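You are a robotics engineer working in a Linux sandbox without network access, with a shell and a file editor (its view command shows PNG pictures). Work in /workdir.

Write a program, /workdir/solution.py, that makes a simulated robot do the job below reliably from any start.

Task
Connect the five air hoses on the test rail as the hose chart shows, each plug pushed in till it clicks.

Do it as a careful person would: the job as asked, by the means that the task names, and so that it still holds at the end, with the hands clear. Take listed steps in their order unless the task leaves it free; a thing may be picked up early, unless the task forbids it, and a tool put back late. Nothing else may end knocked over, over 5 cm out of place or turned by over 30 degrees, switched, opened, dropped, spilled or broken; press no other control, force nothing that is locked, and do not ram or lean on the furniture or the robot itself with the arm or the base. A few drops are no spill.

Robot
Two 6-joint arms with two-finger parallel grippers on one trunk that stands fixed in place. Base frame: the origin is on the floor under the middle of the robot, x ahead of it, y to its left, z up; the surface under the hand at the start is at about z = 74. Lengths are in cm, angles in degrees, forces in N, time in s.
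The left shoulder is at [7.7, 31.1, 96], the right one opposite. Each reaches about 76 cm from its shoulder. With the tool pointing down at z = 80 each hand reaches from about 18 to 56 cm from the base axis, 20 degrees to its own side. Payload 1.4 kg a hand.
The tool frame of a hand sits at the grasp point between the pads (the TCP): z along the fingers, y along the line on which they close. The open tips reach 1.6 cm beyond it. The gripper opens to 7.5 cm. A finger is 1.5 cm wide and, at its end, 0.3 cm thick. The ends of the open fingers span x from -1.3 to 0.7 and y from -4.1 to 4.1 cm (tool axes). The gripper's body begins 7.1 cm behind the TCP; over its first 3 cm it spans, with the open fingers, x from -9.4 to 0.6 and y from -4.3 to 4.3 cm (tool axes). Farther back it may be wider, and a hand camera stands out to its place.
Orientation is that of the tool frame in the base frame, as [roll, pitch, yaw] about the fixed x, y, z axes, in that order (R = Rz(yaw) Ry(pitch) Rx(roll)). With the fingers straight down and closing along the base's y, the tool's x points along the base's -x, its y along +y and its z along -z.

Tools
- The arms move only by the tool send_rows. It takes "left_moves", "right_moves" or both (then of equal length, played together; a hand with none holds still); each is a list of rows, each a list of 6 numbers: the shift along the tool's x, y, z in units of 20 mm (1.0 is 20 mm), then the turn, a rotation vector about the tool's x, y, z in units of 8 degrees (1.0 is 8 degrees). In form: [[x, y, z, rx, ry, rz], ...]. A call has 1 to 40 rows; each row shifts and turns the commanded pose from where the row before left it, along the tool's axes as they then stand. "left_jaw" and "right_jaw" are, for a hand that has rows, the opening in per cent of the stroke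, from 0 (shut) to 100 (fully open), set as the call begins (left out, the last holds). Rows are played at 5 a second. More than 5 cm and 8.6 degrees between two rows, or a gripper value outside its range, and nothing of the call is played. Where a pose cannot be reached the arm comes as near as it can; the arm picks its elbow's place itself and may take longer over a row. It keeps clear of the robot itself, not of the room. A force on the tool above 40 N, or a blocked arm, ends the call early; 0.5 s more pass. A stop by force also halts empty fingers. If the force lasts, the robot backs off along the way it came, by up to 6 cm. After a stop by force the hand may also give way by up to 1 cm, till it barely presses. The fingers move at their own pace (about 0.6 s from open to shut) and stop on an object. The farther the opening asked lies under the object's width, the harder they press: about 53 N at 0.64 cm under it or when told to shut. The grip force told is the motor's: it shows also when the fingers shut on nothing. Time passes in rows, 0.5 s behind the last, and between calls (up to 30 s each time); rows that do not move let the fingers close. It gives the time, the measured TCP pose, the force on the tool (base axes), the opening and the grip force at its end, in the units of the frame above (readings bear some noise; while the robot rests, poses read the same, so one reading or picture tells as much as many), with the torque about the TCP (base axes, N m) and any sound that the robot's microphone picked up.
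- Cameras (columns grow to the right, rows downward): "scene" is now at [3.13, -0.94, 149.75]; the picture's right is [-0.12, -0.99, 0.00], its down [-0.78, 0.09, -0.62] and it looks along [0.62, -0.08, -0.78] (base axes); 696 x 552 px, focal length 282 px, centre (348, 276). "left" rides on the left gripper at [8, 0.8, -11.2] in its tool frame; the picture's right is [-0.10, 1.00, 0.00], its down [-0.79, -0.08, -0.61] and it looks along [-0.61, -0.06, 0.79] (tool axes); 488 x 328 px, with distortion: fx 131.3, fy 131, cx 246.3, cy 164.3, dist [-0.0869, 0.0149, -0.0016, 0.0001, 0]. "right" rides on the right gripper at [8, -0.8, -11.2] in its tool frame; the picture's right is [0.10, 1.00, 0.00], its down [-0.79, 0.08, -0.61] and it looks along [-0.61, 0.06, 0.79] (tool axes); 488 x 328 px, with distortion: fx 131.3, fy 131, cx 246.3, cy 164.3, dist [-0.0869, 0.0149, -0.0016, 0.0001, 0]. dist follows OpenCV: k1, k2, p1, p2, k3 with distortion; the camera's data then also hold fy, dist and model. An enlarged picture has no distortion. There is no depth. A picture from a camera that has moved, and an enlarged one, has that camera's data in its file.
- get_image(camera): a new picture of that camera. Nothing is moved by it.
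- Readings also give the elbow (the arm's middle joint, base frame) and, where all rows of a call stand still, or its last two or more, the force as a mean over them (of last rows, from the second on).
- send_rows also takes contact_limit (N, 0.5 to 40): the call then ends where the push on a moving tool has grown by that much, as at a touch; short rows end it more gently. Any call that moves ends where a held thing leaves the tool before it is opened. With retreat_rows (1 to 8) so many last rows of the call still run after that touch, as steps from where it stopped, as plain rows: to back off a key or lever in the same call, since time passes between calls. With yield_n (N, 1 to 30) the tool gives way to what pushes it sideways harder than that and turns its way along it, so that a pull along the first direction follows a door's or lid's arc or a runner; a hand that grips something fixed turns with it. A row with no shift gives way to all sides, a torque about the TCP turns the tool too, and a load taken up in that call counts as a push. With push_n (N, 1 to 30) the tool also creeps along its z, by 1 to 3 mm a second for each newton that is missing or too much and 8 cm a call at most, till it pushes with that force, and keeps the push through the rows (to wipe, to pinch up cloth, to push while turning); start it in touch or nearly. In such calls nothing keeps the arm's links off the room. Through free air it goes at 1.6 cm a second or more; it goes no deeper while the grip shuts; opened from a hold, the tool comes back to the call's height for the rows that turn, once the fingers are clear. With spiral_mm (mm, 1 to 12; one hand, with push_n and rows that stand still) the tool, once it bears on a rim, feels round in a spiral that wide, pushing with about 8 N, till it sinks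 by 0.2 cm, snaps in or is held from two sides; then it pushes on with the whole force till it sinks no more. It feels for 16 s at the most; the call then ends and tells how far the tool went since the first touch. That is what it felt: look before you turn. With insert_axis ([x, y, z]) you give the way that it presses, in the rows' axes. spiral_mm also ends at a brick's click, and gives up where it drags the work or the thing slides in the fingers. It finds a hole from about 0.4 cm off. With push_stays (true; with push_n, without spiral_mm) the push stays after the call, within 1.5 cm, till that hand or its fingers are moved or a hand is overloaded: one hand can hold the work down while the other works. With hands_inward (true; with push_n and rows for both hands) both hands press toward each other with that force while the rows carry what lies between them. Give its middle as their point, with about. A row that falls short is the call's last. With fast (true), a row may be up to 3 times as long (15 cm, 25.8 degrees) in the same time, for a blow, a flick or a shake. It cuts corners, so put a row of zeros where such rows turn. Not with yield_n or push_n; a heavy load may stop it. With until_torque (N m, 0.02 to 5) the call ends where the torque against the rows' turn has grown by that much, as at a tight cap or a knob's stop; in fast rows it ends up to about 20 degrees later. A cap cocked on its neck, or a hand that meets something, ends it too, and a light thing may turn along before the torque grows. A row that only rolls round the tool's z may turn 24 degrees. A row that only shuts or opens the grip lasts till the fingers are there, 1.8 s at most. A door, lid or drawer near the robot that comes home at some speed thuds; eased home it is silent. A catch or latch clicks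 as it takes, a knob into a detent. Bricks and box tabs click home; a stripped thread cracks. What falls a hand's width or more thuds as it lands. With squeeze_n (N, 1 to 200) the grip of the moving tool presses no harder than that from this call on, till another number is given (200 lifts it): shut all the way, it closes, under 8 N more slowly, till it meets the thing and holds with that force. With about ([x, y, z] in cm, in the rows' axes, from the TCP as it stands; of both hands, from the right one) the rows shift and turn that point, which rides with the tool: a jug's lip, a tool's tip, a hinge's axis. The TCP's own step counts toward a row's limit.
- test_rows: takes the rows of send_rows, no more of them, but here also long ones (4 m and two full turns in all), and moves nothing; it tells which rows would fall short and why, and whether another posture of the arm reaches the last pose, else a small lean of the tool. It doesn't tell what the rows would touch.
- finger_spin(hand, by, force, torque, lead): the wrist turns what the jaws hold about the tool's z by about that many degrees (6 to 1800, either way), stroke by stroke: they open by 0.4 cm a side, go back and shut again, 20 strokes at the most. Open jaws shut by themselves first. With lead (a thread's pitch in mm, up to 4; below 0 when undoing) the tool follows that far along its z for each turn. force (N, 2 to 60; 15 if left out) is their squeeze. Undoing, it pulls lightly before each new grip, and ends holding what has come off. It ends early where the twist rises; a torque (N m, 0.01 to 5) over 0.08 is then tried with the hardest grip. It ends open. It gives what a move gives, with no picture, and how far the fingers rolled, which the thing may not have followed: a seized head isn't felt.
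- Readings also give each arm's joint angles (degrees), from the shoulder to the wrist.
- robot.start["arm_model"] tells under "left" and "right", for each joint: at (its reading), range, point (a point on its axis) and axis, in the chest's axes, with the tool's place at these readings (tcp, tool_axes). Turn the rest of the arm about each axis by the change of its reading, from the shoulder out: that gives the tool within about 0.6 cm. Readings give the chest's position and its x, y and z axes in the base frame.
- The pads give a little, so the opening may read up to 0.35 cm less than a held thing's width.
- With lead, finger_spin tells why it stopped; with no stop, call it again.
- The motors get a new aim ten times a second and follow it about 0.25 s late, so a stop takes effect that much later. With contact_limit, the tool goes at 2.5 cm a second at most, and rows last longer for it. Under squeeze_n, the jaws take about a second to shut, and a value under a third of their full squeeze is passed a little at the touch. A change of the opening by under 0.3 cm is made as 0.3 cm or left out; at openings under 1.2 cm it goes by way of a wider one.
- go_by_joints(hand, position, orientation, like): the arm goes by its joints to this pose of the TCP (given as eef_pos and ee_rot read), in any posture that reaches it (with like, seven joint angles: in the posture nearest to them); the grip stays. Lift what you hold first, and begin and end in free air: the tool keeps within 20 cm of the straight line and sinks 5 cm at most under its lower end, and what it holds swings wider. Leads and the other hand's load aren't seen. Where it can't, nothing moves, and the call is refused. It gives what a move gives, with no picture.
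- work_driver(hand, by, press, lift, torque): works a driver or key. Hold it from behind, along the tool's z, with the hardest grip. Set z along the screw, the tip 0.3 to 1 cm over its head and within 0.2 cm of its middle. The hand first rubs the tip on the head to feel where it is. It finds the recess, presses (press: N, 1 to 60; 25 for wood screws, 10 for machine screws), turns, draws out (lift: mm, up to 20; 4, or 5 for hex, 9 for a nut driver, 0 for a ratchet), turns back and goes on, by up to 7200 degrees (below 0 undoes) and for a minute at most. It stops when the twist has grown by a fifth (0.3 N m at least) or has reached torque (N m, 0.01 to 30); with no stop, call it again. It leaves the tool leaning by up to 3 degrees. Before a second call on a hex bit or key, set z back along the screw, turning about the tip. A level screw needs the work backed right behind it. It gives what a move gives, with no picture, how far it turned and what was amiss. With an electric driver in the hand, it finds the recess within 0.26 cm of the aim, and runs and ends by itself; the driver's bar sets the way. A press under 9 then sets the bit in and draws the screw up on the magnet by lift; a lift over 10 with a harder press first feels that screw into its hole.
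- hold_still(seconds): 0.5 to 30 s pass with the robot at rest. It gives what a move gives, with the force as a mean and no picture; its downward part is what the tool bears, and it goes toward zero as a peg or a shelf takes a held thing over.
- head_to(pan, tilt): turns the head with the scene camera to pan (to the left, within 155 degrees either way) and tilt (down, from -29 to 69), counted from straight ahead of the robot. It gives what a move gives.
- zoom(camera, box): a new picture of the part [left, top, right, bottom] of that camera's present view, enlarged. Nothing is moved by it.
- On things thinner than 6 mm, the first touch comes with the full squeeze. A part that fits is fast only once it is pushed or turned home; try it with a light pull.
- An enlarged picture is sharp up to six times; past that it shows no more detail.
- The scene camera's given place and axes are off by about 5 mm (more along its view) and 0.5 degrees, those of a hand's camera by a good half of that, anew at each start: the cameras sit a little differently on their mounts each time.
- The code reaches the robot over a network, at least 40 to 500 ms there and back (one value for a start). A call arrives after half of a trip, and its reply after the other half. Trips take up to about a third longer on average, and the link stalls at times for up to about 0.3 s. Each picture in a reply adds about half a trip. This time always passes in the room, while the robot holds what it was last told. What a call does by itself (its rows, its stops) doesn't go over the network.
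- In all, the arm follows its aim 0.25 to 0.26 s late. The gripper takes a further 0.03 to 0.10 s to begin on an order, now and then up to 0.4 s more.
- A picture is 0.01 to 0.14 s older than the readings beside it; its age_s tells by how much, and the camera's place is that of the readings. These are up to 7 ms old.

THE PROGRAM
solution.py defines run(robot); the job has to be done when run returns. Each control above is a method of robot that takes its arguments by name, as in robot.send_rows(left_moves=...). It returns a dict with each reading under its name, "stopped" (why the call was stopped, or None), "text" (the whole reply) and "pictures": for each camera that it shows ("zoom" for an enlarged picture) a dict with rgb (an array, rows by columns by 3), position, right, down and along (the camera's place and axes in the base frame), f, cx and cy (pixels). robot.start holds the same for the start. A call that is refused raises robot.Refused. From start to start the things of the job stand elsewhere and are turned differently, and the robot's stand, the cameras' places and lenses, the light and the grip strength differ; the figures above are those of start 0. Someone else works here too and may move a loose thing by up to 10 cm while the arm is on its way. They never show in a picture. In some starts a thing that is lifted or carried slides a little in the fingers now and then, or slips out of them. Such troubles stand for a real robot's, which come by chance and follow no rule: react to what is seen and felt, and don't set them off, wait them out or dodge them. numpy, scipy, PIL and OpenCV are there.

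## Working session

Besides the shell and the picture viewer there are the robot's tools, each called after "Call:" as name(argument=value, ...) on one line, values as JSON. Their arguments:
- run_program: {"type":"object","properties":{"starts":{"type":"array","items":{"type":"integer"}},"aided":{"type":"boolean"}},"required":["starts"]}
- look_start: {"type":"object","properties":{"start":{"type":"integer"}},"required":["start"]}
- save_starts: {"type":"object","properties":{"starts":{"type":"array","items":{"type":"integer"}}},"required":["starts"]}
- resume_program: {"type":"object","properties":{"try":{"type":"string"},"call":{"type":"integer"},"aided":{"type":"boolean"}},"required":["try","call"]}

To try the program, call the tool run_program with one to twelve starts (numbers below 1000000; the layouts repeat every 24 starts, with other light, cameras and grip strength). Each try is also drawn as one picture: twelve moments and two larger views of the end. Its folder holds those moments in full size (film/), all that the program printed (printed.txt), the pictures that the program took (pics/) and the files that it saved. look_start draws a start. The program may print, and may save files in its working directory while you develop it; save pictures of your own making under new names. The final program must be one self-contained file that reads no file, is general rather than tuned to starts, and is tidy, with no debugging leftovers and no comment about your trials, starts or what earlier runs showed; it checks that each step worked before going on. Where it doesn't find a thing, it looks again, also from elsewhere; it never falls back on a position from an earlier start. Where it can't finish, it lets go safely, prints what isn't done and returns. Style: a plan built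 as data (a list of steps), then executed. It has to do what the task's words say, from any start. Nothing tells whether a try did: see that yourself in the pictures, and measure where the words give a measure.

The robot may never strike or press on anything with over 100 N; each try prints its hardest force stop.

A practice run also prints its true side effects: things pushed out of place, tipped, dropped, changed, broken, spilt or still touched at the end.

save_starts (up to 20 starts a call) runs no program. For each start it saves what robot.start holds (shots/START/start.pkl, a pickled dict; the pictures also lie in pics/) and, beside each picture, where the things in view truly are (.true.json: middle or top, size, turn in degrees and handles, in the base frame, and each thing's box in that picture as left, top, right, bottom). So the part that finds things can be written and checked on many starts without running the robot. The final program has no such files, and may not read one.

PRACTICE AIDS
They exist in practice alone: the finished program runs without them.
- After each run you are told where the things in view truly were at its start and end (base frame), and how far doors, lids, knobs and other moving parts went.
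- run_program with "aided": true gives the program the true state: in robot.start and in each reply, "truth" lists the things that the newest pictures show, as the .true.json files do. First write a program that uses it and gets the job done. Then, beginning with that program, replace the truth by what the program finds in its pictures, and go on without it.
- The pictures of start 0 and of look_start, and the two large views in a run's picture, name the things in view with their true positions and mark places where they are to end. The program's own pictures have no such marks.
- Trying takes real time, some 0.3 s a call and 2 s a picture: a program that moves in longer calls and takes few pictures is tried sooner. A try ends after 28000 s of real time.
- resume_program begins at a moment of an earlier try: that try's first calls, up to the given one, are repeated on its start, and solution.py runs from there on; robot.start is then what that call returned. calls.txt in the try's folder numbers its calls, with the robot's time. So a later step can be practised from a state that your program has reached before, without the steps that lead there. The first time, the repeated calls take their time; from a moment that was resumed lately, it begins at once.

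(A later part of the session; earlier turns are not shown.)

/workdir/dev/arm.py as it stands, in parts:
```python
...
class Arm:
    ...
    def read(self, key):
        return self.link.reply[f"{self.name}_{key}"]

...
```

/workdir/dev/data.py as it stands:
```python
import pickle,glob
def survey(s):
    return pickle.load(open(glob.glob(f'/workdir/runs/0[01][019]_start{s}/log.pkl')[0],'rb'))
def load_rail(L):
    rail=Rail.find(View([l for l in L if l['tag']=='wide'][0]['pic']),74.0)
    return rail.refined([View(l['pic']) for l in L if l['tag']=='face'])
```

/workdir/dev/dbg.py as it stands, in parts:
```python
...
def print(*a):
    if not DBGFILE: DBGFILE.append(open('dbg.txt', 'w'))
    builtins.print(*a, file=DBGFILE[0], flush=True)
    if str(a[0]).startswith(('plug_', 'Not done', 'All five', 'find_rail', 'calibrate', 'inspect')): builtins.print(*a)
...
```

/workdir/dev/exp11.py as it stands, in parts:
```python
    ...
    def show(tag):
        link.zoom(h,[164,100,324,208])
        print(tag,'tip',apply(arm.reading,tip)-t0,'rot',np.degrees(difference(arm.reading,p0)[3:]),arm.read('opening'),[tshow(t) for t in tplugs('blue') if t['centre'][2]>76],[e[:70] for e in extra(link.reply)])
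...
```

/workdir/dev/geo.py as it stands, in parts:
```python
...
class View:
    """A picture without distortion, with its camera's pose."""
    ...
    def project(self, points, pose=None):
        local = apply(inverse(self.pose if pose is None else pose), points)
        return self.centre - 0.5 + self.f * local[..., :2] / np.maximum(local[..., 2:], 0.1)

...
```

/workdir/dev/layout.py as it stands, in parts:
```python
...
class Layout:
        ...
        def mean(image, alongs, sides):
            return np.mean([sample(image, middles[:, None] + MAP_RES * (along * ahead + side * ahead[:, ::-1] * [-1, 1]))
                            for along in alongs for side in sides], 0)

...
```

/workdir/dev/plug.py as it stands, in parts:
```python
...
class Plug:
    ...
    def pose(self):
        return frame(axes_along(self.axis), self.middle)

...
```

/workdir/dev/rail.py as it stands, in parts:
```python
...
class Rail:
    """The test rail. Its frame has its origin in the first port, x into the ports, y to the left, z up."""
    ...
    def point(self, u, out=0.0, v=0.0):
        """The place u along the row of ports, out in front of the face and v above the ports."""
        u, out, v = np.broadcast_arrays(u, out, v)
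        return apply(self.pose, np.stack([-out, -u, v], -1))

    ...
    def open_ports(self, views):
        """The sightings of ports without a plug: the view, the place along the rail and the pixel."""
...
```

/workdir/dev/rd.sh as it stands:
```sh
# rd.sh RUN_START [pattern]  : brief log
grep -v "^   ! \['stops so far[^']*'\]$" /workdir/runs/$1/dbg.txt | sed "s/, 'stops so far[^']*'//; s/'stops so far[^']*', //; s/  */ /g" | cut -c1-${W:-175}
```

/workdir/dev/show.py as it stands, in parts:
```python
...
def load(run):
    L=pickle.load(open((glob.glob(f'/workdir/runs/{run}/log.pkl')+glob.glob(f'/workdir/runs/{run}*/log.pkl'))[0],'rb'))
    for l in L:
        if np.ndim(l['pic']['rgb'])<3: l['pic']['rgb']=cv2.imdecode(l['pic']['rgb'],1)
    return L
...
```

```bash
cd /workdir; W=170 bash dev/rd.sh 034_start39 | grep -n -m1 "TAKE white" ; W=170 bash dev/rd.sh 034_start39 | head -75
```

```text
105:c320 TAKE white right plug at [40.1 0.5 74. ] hd 98 tilt 40 open 3.6 cost 1.0 | ['[33.6, 2.2, 74.9] 80 88', '[40.1, 1.9, 74.9] 92 89']
 [4] fingers left True [-0.36 0.07 -0.19]
 [5] rail True [ 0.33 0.75 -1.93] [2.61 0.61 1.58]
 [6] fingers right True [-0.07 0.04 -0.43]
 [7] rail True [ 0.18 -0.07 -1.57] [-1.09 0.53 2.78]
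c25 [9] FOUND blue ['[45.59 -4.14 73.2 ] 7 90 s1 free', '[ 46.84 -11.64 73.2 ] 7 90 s-1 free'] 20 spots t=26
c25 TAKE blue right plug at [ 45.2 -11.9 74. ] hd 8 tilt 40 open 3.6 cost 0.1 | ['[45.6, -4.3, 74.8] 8 90', '[46.7, -11.9, 74.8] 8 90']
 [10] lying blue q0.92 d[-0.11 -0.07 -0.11] [ 46.74 -11.71 73.11] 9 91 | [46.7, -11.9, 74.8] 8 90
 [11] lying blue q0.91 d[-0.12 -0.05 0.07] [ 46.63 -11.78 73.16] 8 90 | [46.7, -11.9, 74.8] 8 90
 closed 1.53 miss [-0.13 -0.01 -0.12] [-1.1, -0.5, 3.6]
 [12] held q0.86 sc0.57 r30/30 d[-0.02 0.1 0.09] s0.69 a0.80 t41 [ 45.88 -12.2 76.68] 8 88 | [45.8, -12.3, 78.2] 8 88
 [13] held q0.88 sc0.69 r18/18 d[ 0.01 -0. -0.03] s0.69 a0.85 t40 [ 44.95 -26.21 77.63] 0 90 | [44.8, -26.3, 79.3] 1 90
 [14] rail True [-0.56 0.19 0.01] [-0.4 -0.72 -1.24]
 c43 tip [-0.02 2.54 0.87] hd -1.2 p 0.3 | [44.8, -26.3, 79.3] 1 90
 c46 tip [ 0.06 0.75 -0.14] hd 0.6 p 0.1 | [46.6, -26.3, 78.3] 2 89
 c49 tip [-0.04 0.7 -0.02] hd -0.6 p -0.2 | [46.7, -26.2, 78.4] 1 89
 c53 tip [ 0.02 0.49 -0.51] hd 0.4 p -2.0 | [46.8, -26.3, 78.0] 2 87
 [21] held q0.85 sc0.68 r33/33 d[ 0.01 -0.05 -0.03] s0.74 a0.84 t40 [ 45.51 -26.11 78.36] 0 90 | [45.9, -26.2, 80.0] 2 90
 c57 tip [-0.09 1.55 1.68] hd -0.3 p 0.1 | [45.9, -26.2, 80.0] 2 90
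 c60 tip [ 0.1 0.55 -0.4 ] hd 0.4 p 0.1 | [46.7, -26.4, 78.0] 2 89
 c63 tip [ 0.07 0.74 -0.2 ] hd -0.2 p -0.1 | [46.6, -26.3, 78.2] 1 89
 c67 tip [-0.07 0.44 -0.66] hd -0.0 p -1.8 | [46.8, -26.2, 77.8] 1 88
 [29] held q0.88 sc0.70 r33/33 d[ 0.02 0.02 -0. ] s0.72 a0.82 t40 [ 45.36 -26.08 78.3 ] 0 90 | [45.7, -26.3, 79.9] 1 89
 c71 tip [-0.02 1.75 1.58] hd -0.4 p -0.2 | [45.7, -26.3, 79.9] 1 89
 c74 tip [0.13 0.51 0.04] hd 0.2 p -0.2 | [46.8, -26.4, 78.5] 2 89
 c77 tip [-0.14 0.45 0.22] hd 0.1 p 0.2 | [46.8, -26.1, 78.7] 1 90
 c80 tip [0.04 0.89 0.25] hd -0.3 p 0.1 | [46.5, -26.3, 78.7] 2 90
 c84 tip [ 0.15 -0.21 0.11] hd -0.2 p -0.2 | [47.6, -26.4, 78.5] 1 89
 [39] held q0.88 sc0.68 r33/33 d[ 0.07 -0.05 0.04] s0.67 a0.83 t40 [ 45.37 -26.21 78.38] -0 90 | [45.7, -26.4, 80.0] 1 89
 c88 tip [0.16 1.68 1.63] hd -0.4 p 0.1 | [45.7, -26.4, 80.0] 1 89
 c91 tip [ 0.1 0.52 -0.11] hd 0.9 p 0.2 | [46.7, -26.3, 78.3] 2 89
 c94 tip [0.22 0.62 0.06] hd -0.3 p -0.3 | [46.7, -26.5, 78.5] 1 89
 c98 tip [ 0.13 -0.2 0.11] hd -0.3 p 0.2 | [47.6, -26.4, 78.5] 1 89
 [47] held q0.86 sc0.72 r33/33 d[ 0.02 -0.04 -0.05] s0.73 a0.84 t40 [ 45.37 -26.14 78.17] 0 90 | [45.8, -26.4, 79.8] 1 89
 c102 tip [0.13 1.64 1.42] hd -0.3 p -0.3 | [45.8, -26.4, 79.8] 1 89
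 c105 tip [-0.23 0.6 0.1 ] hd -0.1 p 0.2 | [46.8, -26.0, 78.5] 2 90
 c109 tip [-0.13 0.33 -0.57] hd 0.2 p -1.8 | [46.8, -26.1, 78.0] 1 88
plug_first blue AIR P: the pin does not find the port
c118 [54] FOUND blue ['[44.04 -2.92 73.2 ] 23 90 s1 free', '[ 46.82 -10.91 73.2 ] 15 90 s-1 free'] 19 spots t=232
c118 TAKE blue right plug at [ 45.2 -11.3 74. ] hd 15 tilt 40 open 3.6 cost 0.0 | ['[44.0, -3.2, 74.8] 19 90', '[46.5, -11.2, 74.8] 15 90']
 [55] lying blue q0.92 d[ 0.09 0. -0.17] [ 46.9 -10.89 73.06] 14 92 | [46.5, -11.2, 74.8] 15 90
 [56] lying blue q0.92 d[-0.23 -0.06 0.14] [ 46.69 -11.01 73.18] 14 91 | [46.5, -11.2, 74.8] 15 90
 closed 1.53 miss [-0.05 -0.05 -0.09] [-1.5, 0.1, 4.4]
 [57] held q0.86 sc0.62 r33/33 d[0.02 0.16 0.15] s0.59 a0.80 t39 [ 45.9 -11.29 76.81] 14 90 | [45.6, -11.6, 78.4] 15 89
 [58] held q0.88 sc0.76 r30/30 d[-0.01 0.06 -0.02] s0.61 a0.82 t39 [ 44.94 -26.07 77.63] 0 89 | [45.1, -26.4, 79.3] 1 88
 c136 tip [0.02 2.24 0.91] hd -0.9 p -1.0 | [45.1, -26.4, 79.3] 1 88
 c139 tip [ 0.15 0.66 -0.04] hd 0.6 p 0.4 | [46.7, -26.5, 78.4] 1 89
 c142 tip [ 0.01 0.77 -0.06] hd -0.3 p -0.4 | [46.5, -26.3, 78.4] 1 89
 c146 tip [ 0.13 -0.25 0.11] hd -0.6 p -0.0 | [47.6, -26.4, 78.5] 1 89
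 [66] held q0.84 sc0.76 r33/33 d[ 0.02 -0.03 0.02] s0.61 a0.81 t38 [ 45.45 -26.09 78.39] -0 90 | [45.8, -26.3, 80.0] 1 90
 c150 tip [-0. 1.54 1.67] hd -0.4 p 0.3 | [45.8, -26.3, 80.0] 1 90
 c153 tip [-0.03 0.54 -0.3 ] hd 0.6 p 0.3 | [46.7, -26.3, 78.1] 2 89
 c157 tip [-0.09 0.37 -0.65] hd 0.5 p -1.3 | [46.8, -26.2, 77.8] 1 88
 [72] held q0.88 sc0.75 r33/33 d[ 0.06 -0.03 -0.04] s0.64 a0.79 t38 [ 45.42 -26.21 78.35] -0 90 | [45.6, -26.4, 80.0] 0 89
 c161 tip [0.09 1.81 1.62] hd -1.1 p -0.2 | [45.6, -26.4, 80.0] 0 89
 c164 tip [ 0.04 0.43 -0.02] hd 0.3 p 0.1 | [46.8, -26.3, 78.4] 1 89
 c167 tip [-0.05 0.7 0.28] hd -0.2 p -0.5 | [46.6, -26.2, 78.7] 1 89
 c171 tip [ 0.16 -0.22 0.09] hd -0.8 p 0.3 | [47.5, -26.4, 78.5] 1 90
 [80] held q0.89 sc0.78 r33/33 d[ 0.02 -0.02 0.05] s0.61 a0.78 t38 [ 45.31 -26.18 78.33] 1 90 | [45.6, -26.4, 79.9] 2 89
 c175 tip [0.11 1.75 1.55] hd 0.1 p -0.2 | [45.6, -26.4, 79.9] 2 89
 c178 tip [0.13 0.46 0.04] hd 0.6 p 0.6 | [46.9, -26.4, 78.4] 2 90
 c182 tip [ 0.18 -0.25 0.09] hd -0.9 p -0.4 | [47.6, -26.4, 78.5] 1 89
 [86] held q0.88 sc0.80 r33/33 d[-0.02 0.01 -0. ] s0.66 a0.78 t38 [ 45.32 -26.07 78.23] 1 90 | [45.7, -26.3, 79.8] 2 89
 c186 tip [0.02 1.69 1.44] hd 0.4 p -0.0 | [45.7, -26.3, 79.8] 2 89
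 c189 tip [-0.26 0.41 0.06] hd 0.5 p 0.4 | [46.8, -26.0, 78.5] 2 90
 c193 tip [-0.18 0.34 -0.43] hd -0.3 p -1.9 | [46.8, -26.1, 78.1] 1 87
plug_first blue AIR P: the pin does not find the port
c202 [93] FOUND blue ['[ 46.54 -10.55 73.2 ] 23 90 s-1 free', '[42.86 -2.83 73.2 ] 30 90 s1 free'] 19 spots t=419
c202 TRANSFER right hose at [38. -5.4 73.9] hd 24 tilt 40 open 3.6 cost 1.9 -> at [ 41.5 -42. 73.9] hd -12 tilt 40 open 3.6 cost 0.7 trail [11.99 -0.43] | ['[42.9, -3.1, 
 [94] hose score 0.78 shift [0.4 0.8 0.4]
 closed 0.49 miss [-0.02 0.07 0.22] [-4.3, -2.7, 10.7]
c219 [96] FOUND blue ['[ 48.84 -41.39 73.2 ] 7 90 s1 free', '[ 52.07 -46.78 73.2 ] 15 90 s-1 free'] 20 spots t=457
c219 TAKE blue right plug at [ 50.5 -47.2 74. ] hd 15 tilt 40 open 3.6 cost 0.5 | ['[48.6, -41.6, 74.8] 7 90', '[51.9, -46.9, 74.9] 20 89']
 [97] lying blue q0.88 d[-1.06 -0.39 -0.31] [ 51.12 -47.36 72.92] 20 91 | [51.9, -46.9, 74.9] 20 89
 [98] lying blue q0.86 d[-0.27 -0.12 0.13] [ 50.91 -47.58 73.01] 19 90 | [51.9, -46.9, 74.9] 20 89
 closed 1.53 miss [-0.31 0.01 -0.15] [-0.5, 0.8, 2.9]
```

```bash
cd /workdir; cat > dev/t_depth.py <<'E'
import re,glob,sys,numpy as np
for d in sorted(glob.glob('/workdir/runs/03[1-9]_*/dbg.txt')+glob.glob('/workdir/runs/04*_*/dbg.txt')):
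    if len(sys.argv)>1 and not any(a in d for a in sys.argv[1:]): continue
    rows=[]
    for l in open(d):
        m=re.search(r'tip \[\s*(\S+)\s+(\S+)\s+(\S+)\s*\].*\| \[(\S+), (\S+), (\S+)\]',l)
        if m: rows.append([float(x) for x in m.groups()])
    if not rows: continue
    r=np.array(rows); k=r[:,1]<1.0
    e=r[k,1]+r[k,3]-46.8
    ent=r[r[:,3]>47.25,1]; out=r[(r[:,3]<=47.0)&(r[:,1]<1),1]; mid=r[(r[:,3]>47.0)&(r[:,3]<=47.25)][:,[1,3]]
    print(d.split('/')[-2], 'n',k.sum(),'bias mean %.2f min %.2f max %.2f'%(e.mean(),e.min(),e.max()),'| entered max %.2f min %.2f'%(ent.max(),ent.min()),'| outside min %.2f'%out.min(), mid.tolist())
E
python dev/t_depth.py; ls runs | tail -30
```

```text
034_start26 n 45 bias mean 0.19 min 0.05 max 0.30 | entered max -0.20 min -0.63 | outside min 0.20 []
034_start27 n 46 bias mean 0.20 min -0.08 max 0.56 | entered max -0.38 min -0.61 | outside min 0.16 [[-0.32, 47.2], [-0.48, 47.2]]
034_start33 n 43 bias mean 0.17 min -0.05 max 0.48 | entered max -0.32 min -0.60 | outside min 0.13 [[-0.31, 47.1]]
034_start39 n 102 bias mean 0.45 min -0.10 max 0.88 | entered max 0.07 min -0.72 | outside min 0.33 []
034_start46 n 49 bias mean 0.15 min -0.08 max 0.27 | entered max -0.36 min -0.67 | outside min 0.18 [[-0.46, 47.2], [-0.26, 47.2], [-0.21, 47.2]]
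034_start49 n 45 bias mean 0.19 min -0.02 max 0.39 | entered max -0.36 min -0.59 | outside min 0.12 [[-0.42, 47.2], [-0.19, 47.2]]
016_start3
017_start3
018_start3
019_start3
020_start3
021_start3
022_start3
023_start3
024_start3
025_start3
026_start3
027_start3
028_start3
029_start3
030_start24
030_start25
030_start29
030_start3
031_start1
031_start10
031_start20
031_start3
032_start3
033_start3
034_start26
034_start27
034_start33
034_start39
034_start46
034_start49
```

```bash
cd /workdir; W=170 bash dev/rd.sh 034_start39 | grep -n "^plug_\|TAKE\|TRANSFER\|INSPECT" | cut -c1-150; W=170 bash dev/rd.sh 034_start39 | tail -42
```

```text
6:c25 TAKE blue right plug at [ 45.2 -11.9 74. ] hd 8 tilt 40 open 3.6 cost 0.1 | ['[45.6, -4.3, 74.8] 8 90', '[46.7, -11.9, 74.8] 8 90']
37:plug_first blue AIR P: the pin does not find the port
39:c118 TAKE blue right plug at [ 45.2 -11.3 74. ] hd 15 tilt 40 open 3.6 cost 0.0 | ['[44.0, -3.2, 74.8] 19 90', '[46.5, -11.2, 74.8] 15 90']
66:plug_first blue AIR P: the pin does not find the port
68:c202 TRANSFER right hose at [38. -5.4 73.9] hd 24 tilt 40 open 3.6 cost 1.9 -> at [ 41.5 -42. 73.9] hd -12 tilt 40 open 3.6 cost 0.7 trail [11.99 -
72:c219 TAKE blue right plug at [ 50.5 -47.2 74. ] hd 15 tilt 40 open 3.6 cost 0.5 | ['[48.6, -41.6, 74.8] 7 90', '[51.9, -46.9, 74.9] 20 89']
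99:plug_first blue AIR P: the pin does not find the port
101:c303 TRANSFER right hose at [ 50.5 -53.1 73.9] hd -4 tilt 40 open 3.6 cost 1.8 -> at [ 35.5 -10.5 73.9] hd 8 tilt 40 open 3.6 cost 1.7 trail [ 6.1
105:c320 TAKE white right plug at [40.1 0.5 74. ] hd 98 tilt 40 open 3.6 cost 1.0 | ['[33.6, 2.2, 74.9] 80 88', '[40.1, 1.9, 74.9] 92 89']
120:c359 TAKE white right plug at [41.6 -8.7 74. ] hd 38 tilt 40 open 3.6 cost 0.1 | ['[43.0, -8.0, 74.8] 33 87', '[48.1, -20.5, 78.5] 0 90'] [-0. 0. 
133:c393 TRANSFER left plug at [38.1 22.5 74. ] hd 82 tilt 0 open 4.0 cost 1.2 -> at [41.5 4.5 74. ] hd -110 tilt 0 open 4.0 cost 2.5 trail [ 4.88 -3.
137:c411 TAKE green right plug at [40.7 5.1 74. ] hd 68 tilt 40 open 3.6 cost 0.3 | ['[30.2, 9.5, 74.8] 90 90', '[41.5, 6.9, 74.8] 69 90']
148:c446 TAKE green right plug at [40.3 -3.7 74. ] hd 45 tilt 40 open 3.6 cost 0.0 | ['[41.5, -2.7, 74.8] 46 90', '[48.1, -16.3, 78.5] 0 90'] [-0.01 2
161:c485 TRANSFER right plug at [ 37.9 -25.9 74. ] hd -82 tilt 0 open 4.0 cost 1.4 -> at [41.5 3. 74. ] hd 110 tilt 0 open 4.0 cost 3.0 trail [4.88 3.
165:c503 TAKE red left plug at [40.4 2.6 74. ] hd -75 tilt 40 open 3.6 cost 0.4 | ['[40.9, 1.0, 74.8] -72 90', '[30.6, -1.4, 74.8] -88 90']
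177:c539 TAKE red left plug at [40.1 4.4 74. ] hd -45 tilt 40 open 3.6 cost 0.1 | ['[48.2, 16.3, 78.5] 0 91', '[41.1, 3.2, 74.8] -46 90'] [ 0. -0. -0.
189:c575 TRANSFER left hose at [70.6 27.5 73.9] hd -7 tilt 40 open 4.4 cost 3.5 -> at [34. 37.5 73.9] hd 77 tilt 40 open 4.4 cost 1.5 trail [ -3.3 -17
193:c592 TAKE yellow left plug at [46.4 32.9 74. ] hd -45 tilt 40 open 3.6 cost 0.6 | ['[47.7, 31.6, 74.8] -50 90', '[42.2, 26.9, 74.8] -47 90']
207:c631 TAKE yellow left plug at [39.8 0.7 74. ] hd -45 tilt 40 open 3.6 cost 0.0 | ['[48.1, 12.1, 78.5] 0 91', '[41.2, -0.9, 74.8] -45 90'] [ 0. -0.
218:INSPECT 8 time 1415.2
220:c668 TAKE blue right plug at [ 46.9 -40.8 74. ] hd 30 tilt 40 open 3.6 cost 0.5 | ['[48.2, -40.0, 74.8] 33 90', '[52.4, -51.4, 74.8] 8 90']
232:c704 TAKE blue right plug at [ 40.8 -22.1 74. ] hd -45 tilt 40 open 3.6 cost 0.9 | ['[48.1, -10.5, 78.5] 0 91', '[41.7, -23.2, 74.8] -43 90'] [ 0.
249:plug_second blue AIR P: the plug sits badly in the fingers
251:c749 TAKE blue right plug at [ 40.4 -22.3 74. ] hd -45 tilt 40 open 3.6 cost 0.9 | ['[48.1, -10.6, 78.5] 1 90', '[41.4, -23.6, 74.8] -44 90'] [ 0.
298:plug_second blue AIR P: the pin does not find the port
300:c850 TRANSFER right plug at [ 40.7 -22.6 74. ] hd -45 tilt 30 open 4.0 cost 3.6 -> at [ 38.9 -26.6 74. ] hd -30 tilt 30 open 4.0 cost 3.6 trail [5
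304:c867 TAKE blue right plug at [ 41.1 -23.2 74. ] hd -45 tilt 40 open 3.6 cost 0.9 | ['[48.1, -10.6, 78.5] 2 90', '[42.2, -24.5, 74.8] -44 90'] [ 0.
330:plug_second blue AIR P: the pin does not find the port
331:INSPECT 9 time 1985.2
 c828 tip [0.24 0.78 0.54] hd -1.5 p 6.2 | [46.9, -26.4, 78.5] 0 88
 [332] held q0.79 sc0.54 r51/51 d[ 0.17 0.06 -0.62] s0.37 a0.90 t44 [ 45.79 -26.06 78.28] 1 83 | [46.4, -26.3, 79.9] -1 82
 c832 tip [0.01 1.02 1.28] hd 0.5 p -7.7 | [46.4, -26.3, 79.9] -1 82
 c835 tip [-0.13 0.8 -0.17] hd -0.5 p 0.9 | [46.7, -26.1, 78.3] 2 90
 [336] held q0.80 sc0.39 r51/57 d[-0.02 0.01 0.03] s0.45 a0.85 t43 [ 46.15 -25.9 76.71] 0 90 | [46.7, -26.1, 78.4] 2 89
 c838 tip [-0.12 0.79 -0.09] hd -0.0 p -0.1 | [46.7, -26.1, 78.4] 2 89
 c842 tip [-0.25 0.67 -0.68] hd -0.4 p -2.4 | [46.8, -25.9, 77.9] 1 86
plug_second blue AIR P: the pin does not find the port
c850 [341] FOUND blue ['[ 41.6 -23.48 73.2 ] -45 90 s-1 free'] 22 spots t=1794
c850 TRANSFER right plug at [ 40.7 -22.6 74. ] hd -45 tilt 30 open 4.0 cost 3.6 -> at [ 38.9 -26.6 74. ] hd -30 tilt 30 open 4.0 cost 3.6 trail [5.88 1.64] | ['[48.1, -10
 [342] hose score 0.66 shift [ 0.6 -0.2 0. ]
 closed 1.46 miss [-0.42 -0.07 -0.21] [-0.5, 0.1, 4.4]
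c867 [344] FOUND blue ['[ 42.23 -24.35 73.2 ] -45 90 s-1 free'] 21 spots t=1817
c867 TAKE blue right plug at [ 41.1 -23.2 74. ] hd -45 tilt 40 open 3.6 cost 0.9 | ['[48.1, -10.6, 78.5] 2 90', '[42.2, -24.5, 74.8] -44 90'] [ 0.01 -1.65 -0. ]
 [345] lying blue q0.93 d[-0.95 -0.02 -0.43] [ 41.52 -23.71 72.77] -47 90 | [42.2, -24.5, 74.8] -44 90
 [346] lying blue q0.89 d[-0.13 0.19 -0.03] [ 41.58 -23.48 72.72] -46 89 | [42.2, -24.5, 74.8] -44 90
 closed 1.46 miss [ 0.19 0.1 -0.17] [-1.4, -0.5, 5.8]
 [347] held q0.83 sc0.77 r54/54 d[0.09 0.27 0.04] s0.55 a1.02 t41 [ 40.97 -25.14 76.5 ] -47 89 | [41.6, -25.9, 78.5] -45 89
 [348] held q0.84 sc0.60 r54/54 d[ 0.06 -0.05 -0. ] s0.50 a1.04 t41 [ 45.03 -26.07 77.76] 0 90 | [45.6, -26.3, 79.5] 1 88
 c883 tip [-0.01 1.88 1.06] hd -0.3 p -0.6 | [45.6, -26.3, 79.5] 1 88
 c886 tip [-0.09 0.71 -0.12] hd 0.0 p 0.1 | [46.7, -26.2, 78.3] 1 89
 c889 tip [-0.03 0.71 0.08] hd 0.7 p -0.4 | [46.8, -26.3, 78.5] 1 89
 c893 tip [ 0.15 -0.18 0.12] hd -0.7 p -0.4 | [47.6, -26.4, 78.5] 1 89
 [356] held q0.88 sc0.63 r54/54 d[0.04 0.02 0. ] s0.48 a1.08 t41 [ 45.29 -26.11 78.25] 0 90 | [45.7, -26.4, 79.8] 1 89
 c897 tip [0.06 1.68 1.47] hd -0.2 p 0.1 | [45.7, -26.4, 79.8] 1 89
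 c900 tip [-0.09 0.67 -0.24] hd -0.1 p 0.5 | [46.8, -26.1, 78.2] 2 89
 c904 tip [ 0.05 0.63 -0.76] hd 0.7 p -2.3 | [46.8, -26.3, 77.7] 0 86
 [362] held q0.86 sc0.65 r54/54 d[ 0. 0.04 -0. ] s0.53 a1.01 t41 [ 45.36 -26.16 78.32] -0 90 | [45.9, -26.4, 79.9] 0 89
 c908 tip [0.14 1.55 1.55] hd -0.5 p -0.5 | [45.9, -26.4, 79.9] 0 89
 c911 tip [-0.03 0.67 0.19] hd -0.3 p 0.5 | [46.8, -26.2, 78.6] 1 89
 c915 tip [ 0.16 -0.12 0.11] hd -0.8 p -0.7 | [47.6, -26.4, 78.6] 0 88
 [368] held q0.83 sc0.65 r54/54 d[ 0.04 -0.01 0.02] s0.50 a1.05 t41 [ 45.24 -26.07 78.24] 0 90 | [45.7, -26.3, 79.8] 2 89
 c919 tip [-0.05 1.71 1.42] hd 0.3 p -0.2 | [45.7, -26.3, 79.8] 2 89
 c922 tip [ 0.17 0.61 -0.02] hd 0.1 p -0.3 | [46.9, -26.4, 78.4] 1 89
 c926 tip [ 0.11 -0.11 0.13] hd -0.2 p -0.3 | [47.6, -26.4, 78.5] 1 89
 [374] held q0.85 sc0.66 r54/54 d[ 0.01 -0.03 -0. ] s0.51 a1.06 t41 [ 45.42 -26.15 78.34] 0 91 | [45.9, -26.5, 79.9] 1 89
 c930 tip [0.15 1.51 1.55] hd -0.2 p 0.4 | [45.9, -26.5, 79.9] 1 89
 c933 tip [-0.14 0.73 -0.03] hd -0.5 p -0.1 | [46.7, -26.1, 78.4] 1 89
 c937 tip [-0.23 0.65 -0.64] hd 0.2 p -2.3 | [46.8, -26.0, 77.9] 1 87
plug_second blue AIR P: the pin does not find the port
INSPECT 9 time 1985.2
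Not done: blue in AIR
```

```bash
cd /workdir; cat > dev/t_depth.py <<'E'
import re,glob,sys,numpy as np
for d in sorted(glob.glob('/workdir/runs/03[1-9]_*/dbg.txt')+glob.glob('/workdir/runs/04*_*/dbg.txt')):
    if len(sys.argv)>1 and not any(a in d for a in sys.argv[1:]): continue
    groups=[]
    for l in open(d):
        m=re.search(r'TAKE (\w+) (\w+)',l)
        if m: groups.append((m.group(1)[0]+m.group(2)[0],[]))
        m=re.search(r'tip \[\s*(\S+)\s+(\S+)\s+(\S+)\s*\].*\| \[(\S+), (\S+), (\S+)\]',l)
        if m: groups[-1][1].append([float(x) for x in m.groups()])
    print(d.split('/')[-2])
    s=''
    for n,rows in groups:
        if not rows: continue
        r=np.array(rows); k=r[:,1]<1.0
        e=r[k,1]+r[k,3]-46.8; ez=r[k,2]-(r[k,5]-78.45)
        s+='  %s y%.0f n%d %.2f/%.2f z%.2f;'%(n,r[-1,4],k.sum(),np.median(e),e.std(),np.median(ez))
    print(s)
E
python dev/t_depth.py; cat dev/rail.py | sed -n 1,201p
```

```text
034_start26
  br y-11 n2 0.11/0.02 z-0.03;  br y4 n2 0.07/0.00 z-0.09;  rl y31 n2 0.07/0.01 z-0.05;  rl y21 n3 0.05/0.02 z-0.08;  wr y-6 n3 0.13/0.05 z0.00;  wr y9 n4 0.16/0.02 z-0.03;  gl y-1 n2 0.12/0.02 z-0.01;  gr y13 n4 0.20/0.02 z-0.05;  yl y27 n9 0.27/0.02 z-0.04;  yl y17 n14 0.23/0.03 z-0.04;
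034_start27
  br y-21 n2 0.49/0.07 z0.04;  br y-6 n3 0.11/0.02 z-0.06;  wr y-15 n11 0.20/0.04 z0.08;  wr y-1 n2 0.20/0.09 z-0.02;  rl y21 n3 0.15/0.08 z-0.05;  rl y11 n4 -0.04/0.04 z-0.10;  gl y-11 n5 0.25/0.04 z0.11;  gr y3 n2 0.12/0.01 z0.08;  yl y17 n10 0.26/0.04 z0.03;  yl y7 n4 0.18/0.03 z-0.05;
034_start33
  br y-26 n3 -0.02/0.02 z-0.05;  br y-10 n2 0.09/0.01 z-0.05;  wr y-20 n4 0.21/0.02 z-0.03;  wr y-6 n7 0.34/0.14 z0.56;  wr y-6 n9 0.19/0.05 z-0.04;  gr y-16 n2 0.03/0.03 z-0.04;  rl y16 n3 0.09/0.02 z-0.07;  rl y6 n3 0.03/0.01 z-0.07;  yl y12 n3 0.29/0.03 z-0.02;  yl y2 n5 0.21/0.04 z-0.07;  gr y-2 n2 0.12/0.02 z-0.02;
034_start39
  br y-26 n15 0.52/0.08 z0.01;  br y-26 n12 0.48/0.07 z0.03;  br y-26 n12 0.54/0.07 z0.02;  wr y-20 n4 0.18/0.03 z-0.02;  wr y-6 n3 0.14/0.02 z-0.07;  gr y-16 n2 0.11/0.01 z-0.04;  gr y-2 n4 0.13/0.02 z-0.05;  rl y16 n3 0.07/0.03 z-0.13;  rl y6 n3 -0.07/0.03 z-0.14;  yl y12 n4 0.18/0.07 z-0.09;  yl y2 n3 0.18/0.05 z-0.05;  br y-10 n3 0.26/0.02 z0.13;  br y-26 n5 0.64/0.30 z-0.11;  br y-26 n18 0.68/0.06 z-0.01;  br y-26 n11 0.67/0.03 z0.03;
034_start46
  br y-16 n2 0.05/0.02 z-0.07;  br y-0 n2 0.09/0.03 z-0.08;  rl y26 n3 -0.06/0.04 z-0.12;  rl y16 n3 0.06/0.03 z-0.06;  wr y-10 n3 0.17/0.02 z-0.10;  wr y4 n4 0.19/0.03 z0.00;  gl y-6 n6 0.12/0.03 z-0.04;  gr y8 n5 0.14/0.03 z-0.03;  yl y22 n14 0.20/0.03 z-0.04;  yl y22 n3 0.20/0.03 z0.02;  yl y12 n4 0.22/0.05 z-0.02;
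034_start49
  br y-21 n5 0.37/0.02 z0.03;  br y-6 n2 0.09/0.02 z-0.04;  rl y21 n3 0.09/0.02 z-0.05;  rl y11 n2 -0.00/0.02 z-0.11;  wr y-16 n14 0.17/0.04 z0.04;  wr y-1 n5 0.17/0.02 z-0.04;  gl y-11 n3 0.21/0.03 z0.01;  gr y3 n5 0.23/0.04 z0.01;  yl y17 n3 0.25/0.05 z-0.01;  yl y7 n3 0.15/0.04 z0.04;

PORTS = {"UP": 0.0, "DOWN": 4.2, "A": 10.0, "B": 14.2, "C": 18.4, "D": 22.6, "P": 26.8,
         "IN": 32.6, "OUT": 36.8, "AIR": 42.6}
PORT_U = np.array(list(PORTS.values()))
PORT_HEIGHT = 4.45
FACE_RES = 20
FACE_U = (-5.0, 47.6)
FACE_V = (-6.0, 6.0)


def blueness(rgb):
    return (rgb[..., 2] - 0.5 * (rgb[..., 0] + rgb[..., 1])) / (rgb.sum(-1) + 30.0)


def ring_pattern(radius):
    """Blueness of a port's rings at these distances from its middle."""
    return np.interp(radius, [0.38, 0.5, 0.73, 0.83, 1.0, 1.12], [0.0, 1.0, 1.0, -0.8, -0.8, 0.0]).astype(np.float32)


class Rail:
    """The test rail. Its frame has its origin in the first port, x into the ports, y to the left, z up."""

    def __init__(self, pose):
        self.pose = pose
        self.patches = []

    @property
    def table_z(self):
        return self.pose[2, 3] - PORT_HEIGHT

    @property
    def heading(self):
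        return heading_of(self.pose[:3, 0])

    def point(self, u, out=0.0, v=0.0):
        """The place u along the row of ports, out in front of the face and v above the ports."""
        u, out, v = np.broadcast_arrays(u, out, v)
        return apply(self.pose, np.stack([-out, -u, v], -1))

    def coordinates(self, points):
        """u, out and v of places."""
        local = apply(inverse(self.pose), points)
        return np.stack([-local[..., 1], -local[..., 0], local[..., 2]], -1)

    @staticmethod
    def posed(x):
        return Rail(frame(turn([0, 0, x[3]]), x[:3]))

    @classmethod
    def find(cls, view, table_z):
        """Looks for the row of ten rings in a wide view."""
        middle = view.at_height(view.size / 2.0, table_z + PORT_HEIGHT)
        scale = view.scale_at(middle)
        squash = abs(unit(middle - view.pose[:3, 3])[0])
        half = np.ceil(1.5 * scale * np.array([1, squash])).astype(int)
        cols, rows = np.meshgrid(np.arange(-half[0], half[0] + 1), np.arange(-half[1], half[1] + 1))
        pattern = ring_pattern(np.hypot(cols, rows / squash) / scale)
        image = cv2.GaussianBlur(blueness(view.rgb), (0, 0), 0.7)
        match = cv2.matchTemplate(image, pattern, cv2.TM_CCOEFF_NORMED)
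        rows, cols = np.nonzero((match == cv2.dilate(match, np.ones((9, 9)))) & (match > 0.5))
        best = np.argsort(-match[rows, cols])[:30]
        pixels = np.column_stack([cols[best], rows[best]]) + half
        places = view.at_height(pixels, table_z + PORT_HEIGHT)[:, :2]
        top = (0.0, None)
        for first in places:
            for second in places:
                span = np.linalg.norm(second - first)
                if span < 12 or (second - first)[1] > -0.7 * span:
                    continue
                for i, j in zip(*np.nonzero(np.abs(PORT_U[None] - PORT_U[:, None] - span) < 0.04 * span)):
                    row = first + np.outer((PORT_U - PORT_U[i]) / (PORT_U[j] - PORT_U[i]), second - first)
                    gaps = np.linalg.norm(row[:, None] - places, axis=2)
                    score = np.clip(1.5 - gaps.min(1) / 0.5, 0, 1).sum()
                    if score > top[0]:
                        top = (score, row, gaps)
        if top[0] < 7.0:
            return None
        _, row, gaps = top
        seen = gaps.min(1) < 0.7
        guess = np.r_[row[0], table_z + PORT_HEIGHT, np.radians(heading_of(row[-1] - row[0]) + 90)]
        return cls.fitted(guess, [(view, u, pixels[k]) for u, k in zip(PORT_U[seen], gaps.argmin(1)[seen])])

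    @classmethod
    def fitted(cls, guess, sightings):
        def misses(x):
            rail = cls.posed(x)
            return np.concatenate([view.project(rail.point(u)) - pixel for view, u, pixel in sightings])
        return cls.posed(least_squares(misses, guess, loss="soft_l1").x)

    def flatten(self, view, pose=None):
        """The face as the view shows it, seen square on, and where the view covers it."""
        u = np.arange(FACE_U[0] * FACE_RES, FACE_U[1] * FACE_RES) / FACE_RES
        v = -np.arange(FACE_V[0] * FACE_RES, FACE_V[1] * FACE_RES) / FACE_RES
        pixels = view.project(self.point(u[None], 0.0, v[:, None]), pose)
        return sample(view.rgb, pixels), view.inside(pixels)

    @staticmethod
    def cell(u, v):
        return np.round([(u - FACE_U[0]) * FACE_RES, (FACE_V[1] - v) * FACE_RES]).astype(int)

    def open_ports(self, views):
        """The sightings of ports without a plug: the view, the place along the rail and the pixel."""
        half, reach = int(1.3 * FACE_RES), int(0.8 * FACE_RES)
        steps = np.arange(-half, half + 1) / FACE_RES
        pattern = ring_pattern(np.hypot(*np.meshgrid(steps, steps)))
        sightings = []
        for view in views:
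            face, covered = self.flatten(view)
            for u in PORT_U:
                col, row = self.cell(u, 0.0)
                window = np.s_[row - half - reach:row + half + reach + 1, col - half - reach:col + half + reach + 1]
                if covered[window].all():
                    score, place = peak_of(cv2.matchTemplate(blueness(face[window]), pattern, cv2.TM_CCOEFF_NORMED))
                    du, dv = (place - reach) / FACE_RES
                    DEBUG.setdefault('ring', []).append((u, score))
                    if score > 0.7:
                        sightings.append((view, u, view.project(self.point(u + du, 0.0, -dv))))
        return sightings

    def refined(self, views):
        """A closer fit to enlarged views, with the face's print kept as patches to steer by."""
        sightings = self.open_ports(views)
        if len({u for _, u, _ in sightings}) < 8:
            return None
        rail = self.fitted(np.r_[self.pose[:3, 3], np.radians(self.heading)], sightings)
        faces, covers = zip(*(rail.flatten(view) for view in views))
        covers = np.array(covers, np.float32)[..., None]
        rail.cut_patches((np.array(faces) * covers).sum(0) / np.maximum(covers.sum(0), 1.0))
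        return rail

    @staticmethod
    def print_of(face):
        """Shading-free picture of what is printed on the face."""
        return cv2.GaussianBlur(np.log(face[..., 0] + face[..., 1] + 25.0), (0, 0), 1.0)

    def cut_patches(self, face):
        image = self.print_of(face)
        spots = [(u + du, dv, 0.6, 0.6) for u in PORT_U for du in (-0.65, 0.65) for dv in (-0.65, 0.65)]
        spots += [(u + du, 2.7, 0.85, 0.95) for u in PORT_U for du in (-1.1, 0.0, 1.1)]
        for first, last in ((-1.2, 5.4), (13.0, 23.8), (31.4, 38.0), (41.3, 43.9)):
            spots += [(u, -2.7, 0.8, 0.62) for u in np.linspace(first, last, int((last - first) / 1.0) + 1)]
        for u, v, half_u, half_v in spots:
            (col, row), half = self.cell(u, v), (np.array([half_u, half_v]) * FACE_RES).astype(int)
            patch = image[row - half[1]:row + half[1] + 1, col - half[0]:col + half[0] + 1].copy()
            if patch.std() > 0.12:
                self.patches.append((np.array([col, row]), half, patch))

    def match_maps(self, view, pose, reach):
        face, covered = self.flatten(view, pose)
        pad = int(reach * FACE_RES)
        image = np.pad(self.print_of(face), pad, mode="edge")
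        maps = []
        for cell, half, patch in self.patches:
            (left, top), (right, bottom) = cell - half, cell + half + 1
            if covered[top:bottom, left:right].all():
                window = image[top:bottom + 2 * pad, left:right + 2 * pad]
                maps.append((cell, cv2.matchTemplate(window, patch, cv2.TM_CCOEFF_NORMED)))
        return maps, pad

    def locate_camera(self, view, guess, reach):
        """The true pose of a camera that sees the face, from a guess that is off by up to reach (cm) there.

        Returns the pose and the number of patches that agree with it, or None.
        """
        pose = guess
        maps, pad = self.match_maps(view, pose, reach)
        if len(maps) < 6:
            return None
        votes = sum(cv2.dilate(np.clip(scores - 0.55, 0, None) ** 2, np.ones((5, 5))) for _, scores in maps)
        du, dv = (peak_of(cv2.GaussianBlur(votes, (0, 0), 2.0))[1] - pad) / FACE_RES
        pose = shifted(pose, self.point(0.0) - self.point(du, 0.0, -dv))
        for window, least in ((0.5, 0.78), (0.3, 0.82), (0.15, 0.85)):
            maps, pad = self.match_maps(view, pose, window)
            places, pixels = [], []
            for cell, scores in maps:
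                score, place = peak_of(scores)
                if score > least and np.abs(place - pad).max() < pad:
                    u, v = np.array([cell, cell + place - pad]).T / FACE_RES
                    both = self.point(FACE_U[0] + u, 0.0, FACE_V[1] - v)
                    places.append(both[0])
                    pixels.append(view.project(both[1], pose))
            if len(places) < 6:
                return None
            places, pixels = np.array(places), np.array(pixels)
            pivot, start = places.mean(0), pose
            scale = view.scale_at(pivot)

            def moved(x):
                rotation = turn(x[3:])
                return frame(rotation, pivot - rotation @ pivot + x[:3]) @ start

            def misses(x):
                trial = moved(x)
                seen = (view.project(places, trial) - pixels) / (0.025 * scale)
                return np.r_[seen.ravel(), turn_of(trial[:3, :3] @ guess[:3, :3].T) / np.radians(3.0)]

            fit = least_squares(misses, np.zeros(6), loss="cauchy", f_scale=1.5)
            pose = moved(fit.x)
        agreeing = int((np.linalg.norm(fit.fun[:-3].reshape(-1, 2), axis=1) < 3.0).sum())
        return (pose, agreeing) if agreeing >= 6 else None
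```

```bash
cd /workdir; cat dev/show.py; cat > dev/t_ring.py <<'E'
exec(open('/workdir/dev/show.py').read())
for run in sys.argv[1:]:
    L=load(run)
    S=[l for l in L if l['tag']=='survey']
    rail=Rail(S[-1]['rail']); views=[View(l['pic']) for l in S[-3:]]
    print(run, rail.pose[:3,3], rail.heading)
    for k,v in enumerate(views):
        s=rail.open_ports([v]); out=''
        for _,u,px in s:
            f=least_squares(lambda x: v.project(rail.point(u+x[0],0,x[1]))-px,[0,0]).x
            out+=' %.1f:%+.2f,%+.2f'%(u,*f)
        print('  ',k,out)
E
python dev/t_ring.py 034_start39 034_start27 034_start33 034_start46
```

```text
exec(open('/workdir/dev/geo.py').read()+open('/workdir/dev/rail.py').read()+open('/workdir/dev/plug.py').read()+open('/workdir/dev/layout.py').read()+open('/workdir/dev/arm.py').read()+open('/workdir/dev/hand.py').read()+open('/workdir/dev/plan.py').read()+open('/workdir/dev/data.py').read())
import time,sys
np.set_printoptions(precision=2,suppress=True,linewidth=160)
def load(run):
    L=pickle.load(open((glob.glob(f'/workdir/runs/{run}/log.pkl')+glob.glob(f'/workdir/runs/{run}*/log.pkl'))[0],'rb'))
    for l in L:
        if np.ndim(l['pic']['rgb'])<3: l['pic']['rgb']=cv2.imdecode(l['pic']['rgb'],1)
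    return L
def tool_of(l):
    r,h=l['r'],l['cam']; return frame(Rotation.from_euler('xyz',r[h+'_ee_rot'],degrees=True).as_matrix(),r[h+'_eef_pos'])
def draw(view,plug,k=2,half=60,dots=True):
    c=view.project(plug.at(1.35)); x0,y0=(c-half).astype(int)
    M=np.array([[k,0,-k*x0+(k-1)/2],[0,k,-k*y0+(k-1)/2]],float)
    im=cv2.warpAffine(np.clip(255*(view.rgb/255)**0.7,0,255).astype(np.uint8),M,(int(2*half*k),int(2*half*k)),flags=cv2.INTER_CUBIC)
    if dots:
        for p in plug.outline(view)[1]: cv2.circle(im,tuple(np.round(M@[*p,1]).astype(int)),1,(255,0,255),-1)
        cv2.circle(im,tuple(np.round(M@[*view.project(plug.tip),1]).astype(int)),3,(0,255,0),1)
    return im
def grid(ims,cols,out='/workdir/pics/a.png'):
    H=max(i.shape[0] for i in ims); W=max(i.shape[1] for i in ims); n=-(-len(ims)//cols)
    o=np.zeros((n*H,cols*W,3),np.uint8)
    for k,i in enumerate(ims): o[k//cols*H:k//cols*H+i.shape[0],k%cols*W:k%cols*W+i.shape[1]]=np.clip(i,0,255)
    cv2.imwrite(out,o[...,::-1])
COLS=['red','yellow','green','blue','white']
def drawmap(lay,k=0.5):
    im=np.clip(lay.rgb*110,0,255).astype(np.uint8).copy()
    im[(lay.gaps[-1]==0)|(lay.to_edge==0)]//=2
    for c in COLS:
        for p in lay.plugs(c): cv2.arrowedLine(im,*[tuple(np.round(lay.cell(q)).astype(int)) for q in (p.rear,p.at(7))],(255,0,255),2)
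        for q,h in lay.hose(c): cv2.line(im,*[tuple(np.round(lay.cell(q+s*level(h+90))).astype(int)) for s in (-1,1)],(0,0,0),1)
    im=im.transpose(1,0,2)[::-1,::-1]
    return cv2.resize(im,None,fx=k,fy=k,interpolation=cv2.INTER_AREA)

def fake_hands(s):
    st=pickle.load(open(f'/workdir/shots/{s}/start.pkl','rb'))
    class R:
        start=st
        def get_image(camera): return st
    link=Link(R); return [Hand(link,n) for n in ('left','right')]Traceback (most recent call last):
  File "/workdir/dev/t_ring.py", line 5, in <module>
    rail=Rail(S[-1]['rail']); views=[View(l['pic']) for l in S[-3:]]
              ~^^^^
IndexError: list index out of range
```

```bash
cd /workdir; cat > dev/t_ring.py <<'E'
exec(open('/workdir/dev/show.py').read())
for run in sys.argv[1:]:
    L=load(run)
    rail=Rail(L[3]['rail']); views=[View(l['pic']) for l in L[1:4]]
    print(run, rail.pose[:3,3], rail.heading, [l['tag'] for l in L[:5]])
    for k,v in enumerate(views):
        s=rail.open_ports([v]); out=''
        for _,u,px in s:
            f=least_squares(lambda x: v.project(rail.point(u+x[0],0,x[1]))-px,[0,0]).x
            out+=' %.1f:%+.2f,%+.2f'%(u,*f)
        print('  ',k,out)
E
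python - <<'E'
import pickle
L=pickle.load(open('/workdir/runs/034_start39/log.pkl','rb'))
print([(l['tag'],l['cam'],'rail' in l) for l in L[:12]])
E
```

```text
[('', 'scene', False), ('', 'scene', False), ('', 'scene', False), ('', 'scene', False), ('fingers', 'left', False), ('rail', 'left', False), ('fingers', 'right', False), ('rail', 'right', False), ('table', 'scene', False), ('table', 'scene', True), ('lying blue', 'right', False), ('lying blue', 'right', False)]
```

```bash
cd /workdir; sed -i "s/L\[3\]\['rail'\]/L[9]['rail']/; s/, \[l\['tag'\] for l in L\[:5\]\]//" dev/t_ring.py; python dev/t_ring.py 034_start39 034_start27 034_start33 034_start46; cat dev/geo.py
```

```text
034_start39 [48.89 16.5  76.8 ] 0.27559994220417133
   0  0.0:+0.01,-0.00 4.2:+0.01,-0.00 10.0:+0.00,-0.00 14.2:-0.00,-0.00 18.4:-0.01,+0.00
   1  10.0:+0.00,-0.00 14.2:-0.00,-0.00 18.4:-0.01,+0.00 22.6:-0.01,-0.00 26.8:-0.01,-0.00 32.6:+0.00,+0.00 36.8:+0.01,+0.00
   2  22.6:-0.01,-0.00 26.8:-0.01,+0.00 32.6:+0.00,+0.00 36.8:+0.01,+0.00 42.6:+0.01,+0.00
034_start27 [47.38 21.23 78.65] 0.22496760088907464
   0  0.0:+0.02,-0.01 4.2:+0.01,-0.00 10.0:+0.00,-0.00 14.2:-0.00,-0.00 18.4:-0.01,-0.00
   1  10.0:+0.00,-0.00 14.2:-0.00,-0.00 18.4:-0.01,-0.00 22.6:-0.01,+0.00 26.8:-0.01,+0.00 32.6:+0.00,+0.00
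   2  22.6:-0.01,+0.00 26.8:-0.01,+0.00 32.6:+0.00,+0.00 36.8:+0.01,+0.00 42.6:+0.03,+0.00
034_start33 [49.62 16.14 78.19] -0.34697090392286367
   0  0.0:-0.02,-0.00 4.2:-0.00,+0.00 10.0:+0.00,+0.00 14.2:+0.01,-0.00 18.4:+0.00,+0.00
   1  10.0:+0.00,+0.00 14.2:+0.01,+0.00 18.4:+0.00,+0.00 22.6:+0.00,+0.00 26.8:+0.00,+0.00 32.6:+0.00,-0.00
   2  26.8:+0.00,+0.00 32.6:+0.00,-0.00 36.8:-0.00,-0.00 42.6:-0.02,-0.00
034_start46 [49.28 26.18 78.72] 0.0507253790148056
   0  0.0:-0.01,+0.00 4.2:-0.00,+0.00 10.0:+0.00,+0.00 14.2:+0.01,+0.00 18.4:+0.00,+0.00
   1  10.0:+0.00,+0.00 14.2:+0.00,+0.00 18.4:+0.00,+0.00 22.6:+0.00,+0.00 26.8:-0.00,+0.00 32.6:+0.00,+0.00 36.8:-0.00,-0.00
   2  22.6:+0.00,+0.00 26.8:+0.00,+0.00 32.6:+0.00,+0.00 36.8:-0.00,-0.00 42.6:-0.01,-0.01
import re
from collections import namedtuple
from contextlib import suppress
from itertools import product

import numpy as np
import cv2
from scipy.optimize import least_squares
from scipy.spatial.transform import Rotation

UP = np.array([0.0, 0.0, 1.0])


def unit(v):
    v = np.asarray(v, float)
    return v / np.linalg.norm(v, axis=-1, keepdims=True)


def turn(vector):
    """Rotation matrix of a rotation vector (radians)."""
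    return cv2.Rodrigues(np.asarray(vector, float))[0]


def turn_of(matrix):
    """Rotation vector (radians) of a rotation matrix."""
    sine = 0.5 * np.array([matrix[2, 1] - matrix[1, 2], matrix[0, 2] - matrix[2, 0], matrix[1, 0] - matrix[0, 1]])
    size = np.linalg.norm(sine) + 1e-12
    return sine / size * np.arctan2(size, 0.5 * (np.trace(matrix) - 1.0))


def frame(rotation, position):
    pose = np.eye(4)
    pose[:3, :3], pose[:3, 3] = rotation, position
    return pose


def inverse(pose):
    return frame(pose[:3, :3].T, -pose[:3, :3].T @ pose[:3, 3])


def apply(pose, points):
    return np.asarray(points, float) @ pose[:3, :3].T + pose[:3, 3]


def shifted(pose, shift):
    return frame(pose[:3, :3], pose[:3, 3] + shift)


def difference(goal, pose):
    """The shift and the turn (base axes) that take a pose to the goal."""
    return np.r_[goal[:3, 3] - pose[:3, 3], turn_of(goal[:3, :3] @ pose[:3, :3].T)]


def squared_up(matrix):
    u, _, v = np.linalg.svd(np.asarray(matrix, float))
    return u @ v


def wrap(degrees):
    return (degrees + 180.0) % 360.0 - 180.0


def level(heading):
    """Level unit vector with this heading (degrees)."""
    return np.array([np.cos(np.radians(heading)), np.sin(np.radians(heading)), 0.0])


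def heading_of(vector):
    return float(np.degrees(np.arctan2(vector[1], vector[0])))


def axes_along(direction):
    """Axes with x along the direction and y level."""
    x = unit(direction)
    y = unit(np.cross(UP, x))
    return np.column_stack([x, y, np.cross(x, y)])


def tool_axes(heading, tilt, roll=0.0):
    """Fingers down, leaning by tilt towards the heading, then rolled about the heading."""
    ahead = level(heading)
    y = np.cross(UP, ahead)
    z = np.sin(np.radians(tilt)) * ahead - np.cos(np.radians(tilt)) * UP
    return turn(ahead * np.radians(roll)) @ np.column_stack([np.cross(y, z), y, z])


class View:
    """A picture without distortion, with its camera's pose."""

    def __init__(self, picture):
        self.rgb = np.asarray(picture["rgb"], np.float32)
        self.pose = frame(squared_up(np.column_stack([picture["right"], picture["down"], picture["along"]])),
                          picture["position"])
        self.f = float(picture["f"])
        self.centre = np.array([picture["cx"], picture["cy"]], float)
        self.size = np.array(self.rgb.shape[1::-1])

    def project(self, points, pose=None):
        local = apply(inverse(self.pose if pose is None else pose), points)
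        return self.centre - 0.5 + self.f * local[..., :2] / np.maximum(local[..., 2:], 0.1)

    def ray(self, pixels):
        xy = (np.asarray(pixels, float) + 0.5 - self.centre) / self.f
        return np.concatenate([xy, np.ones(xy.shape[:-1] + (1,))], -1) @ self.pose[:3, :3].T

    def at_height(self, pixels, z):
        ray = self.ray(pixels)
        return self.pose[:3, 3] + ray * (z - self.pose[2, 3]) / np.minimum(ray[..., 2:], -1e-3)

    def inside(self, pixels, margin=1):
        return np.all((pixels >= margin) & (pixels <= self.size - 1 - margin), axis=-1)

    def scale_at(self, point):
        """Pixels per cm at a point."""
        return self.f / max(apply(inverse(self.pose), point)[2], 1.0)


def sample(image, pixels):
    """Bilinear samples of an image at an array of pixel places with two leading axes."""
    pixels = np.asarray(pixels, np.float32)
    return cv2.remap(image, pixels[..., 0], pixels[..., 1], cv2.INTER_LINEAR, borderMode=cv2.BORDER_REPLICATE)


def peak_of(scores):
    """Best score of a map and its place (column, row) to a fraction of a cell."""
    row, col = np.unravel_index(np.argmax(scores), scores.shape)
    place = np.array([col, row], float)
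    for axis, (line, at) in enumerate(((scores[row], col), (scores[:, col], row))):
        if 0 < at < len(line) - 1:
            bend = line[at - 1] - 2 * line[at] + line[at + 1]
            place[axis] += 0.5 * (line[at - 1] - line[at + 1]) / min(bend, -1e-9)
    return float(scores[row, col]), place
```

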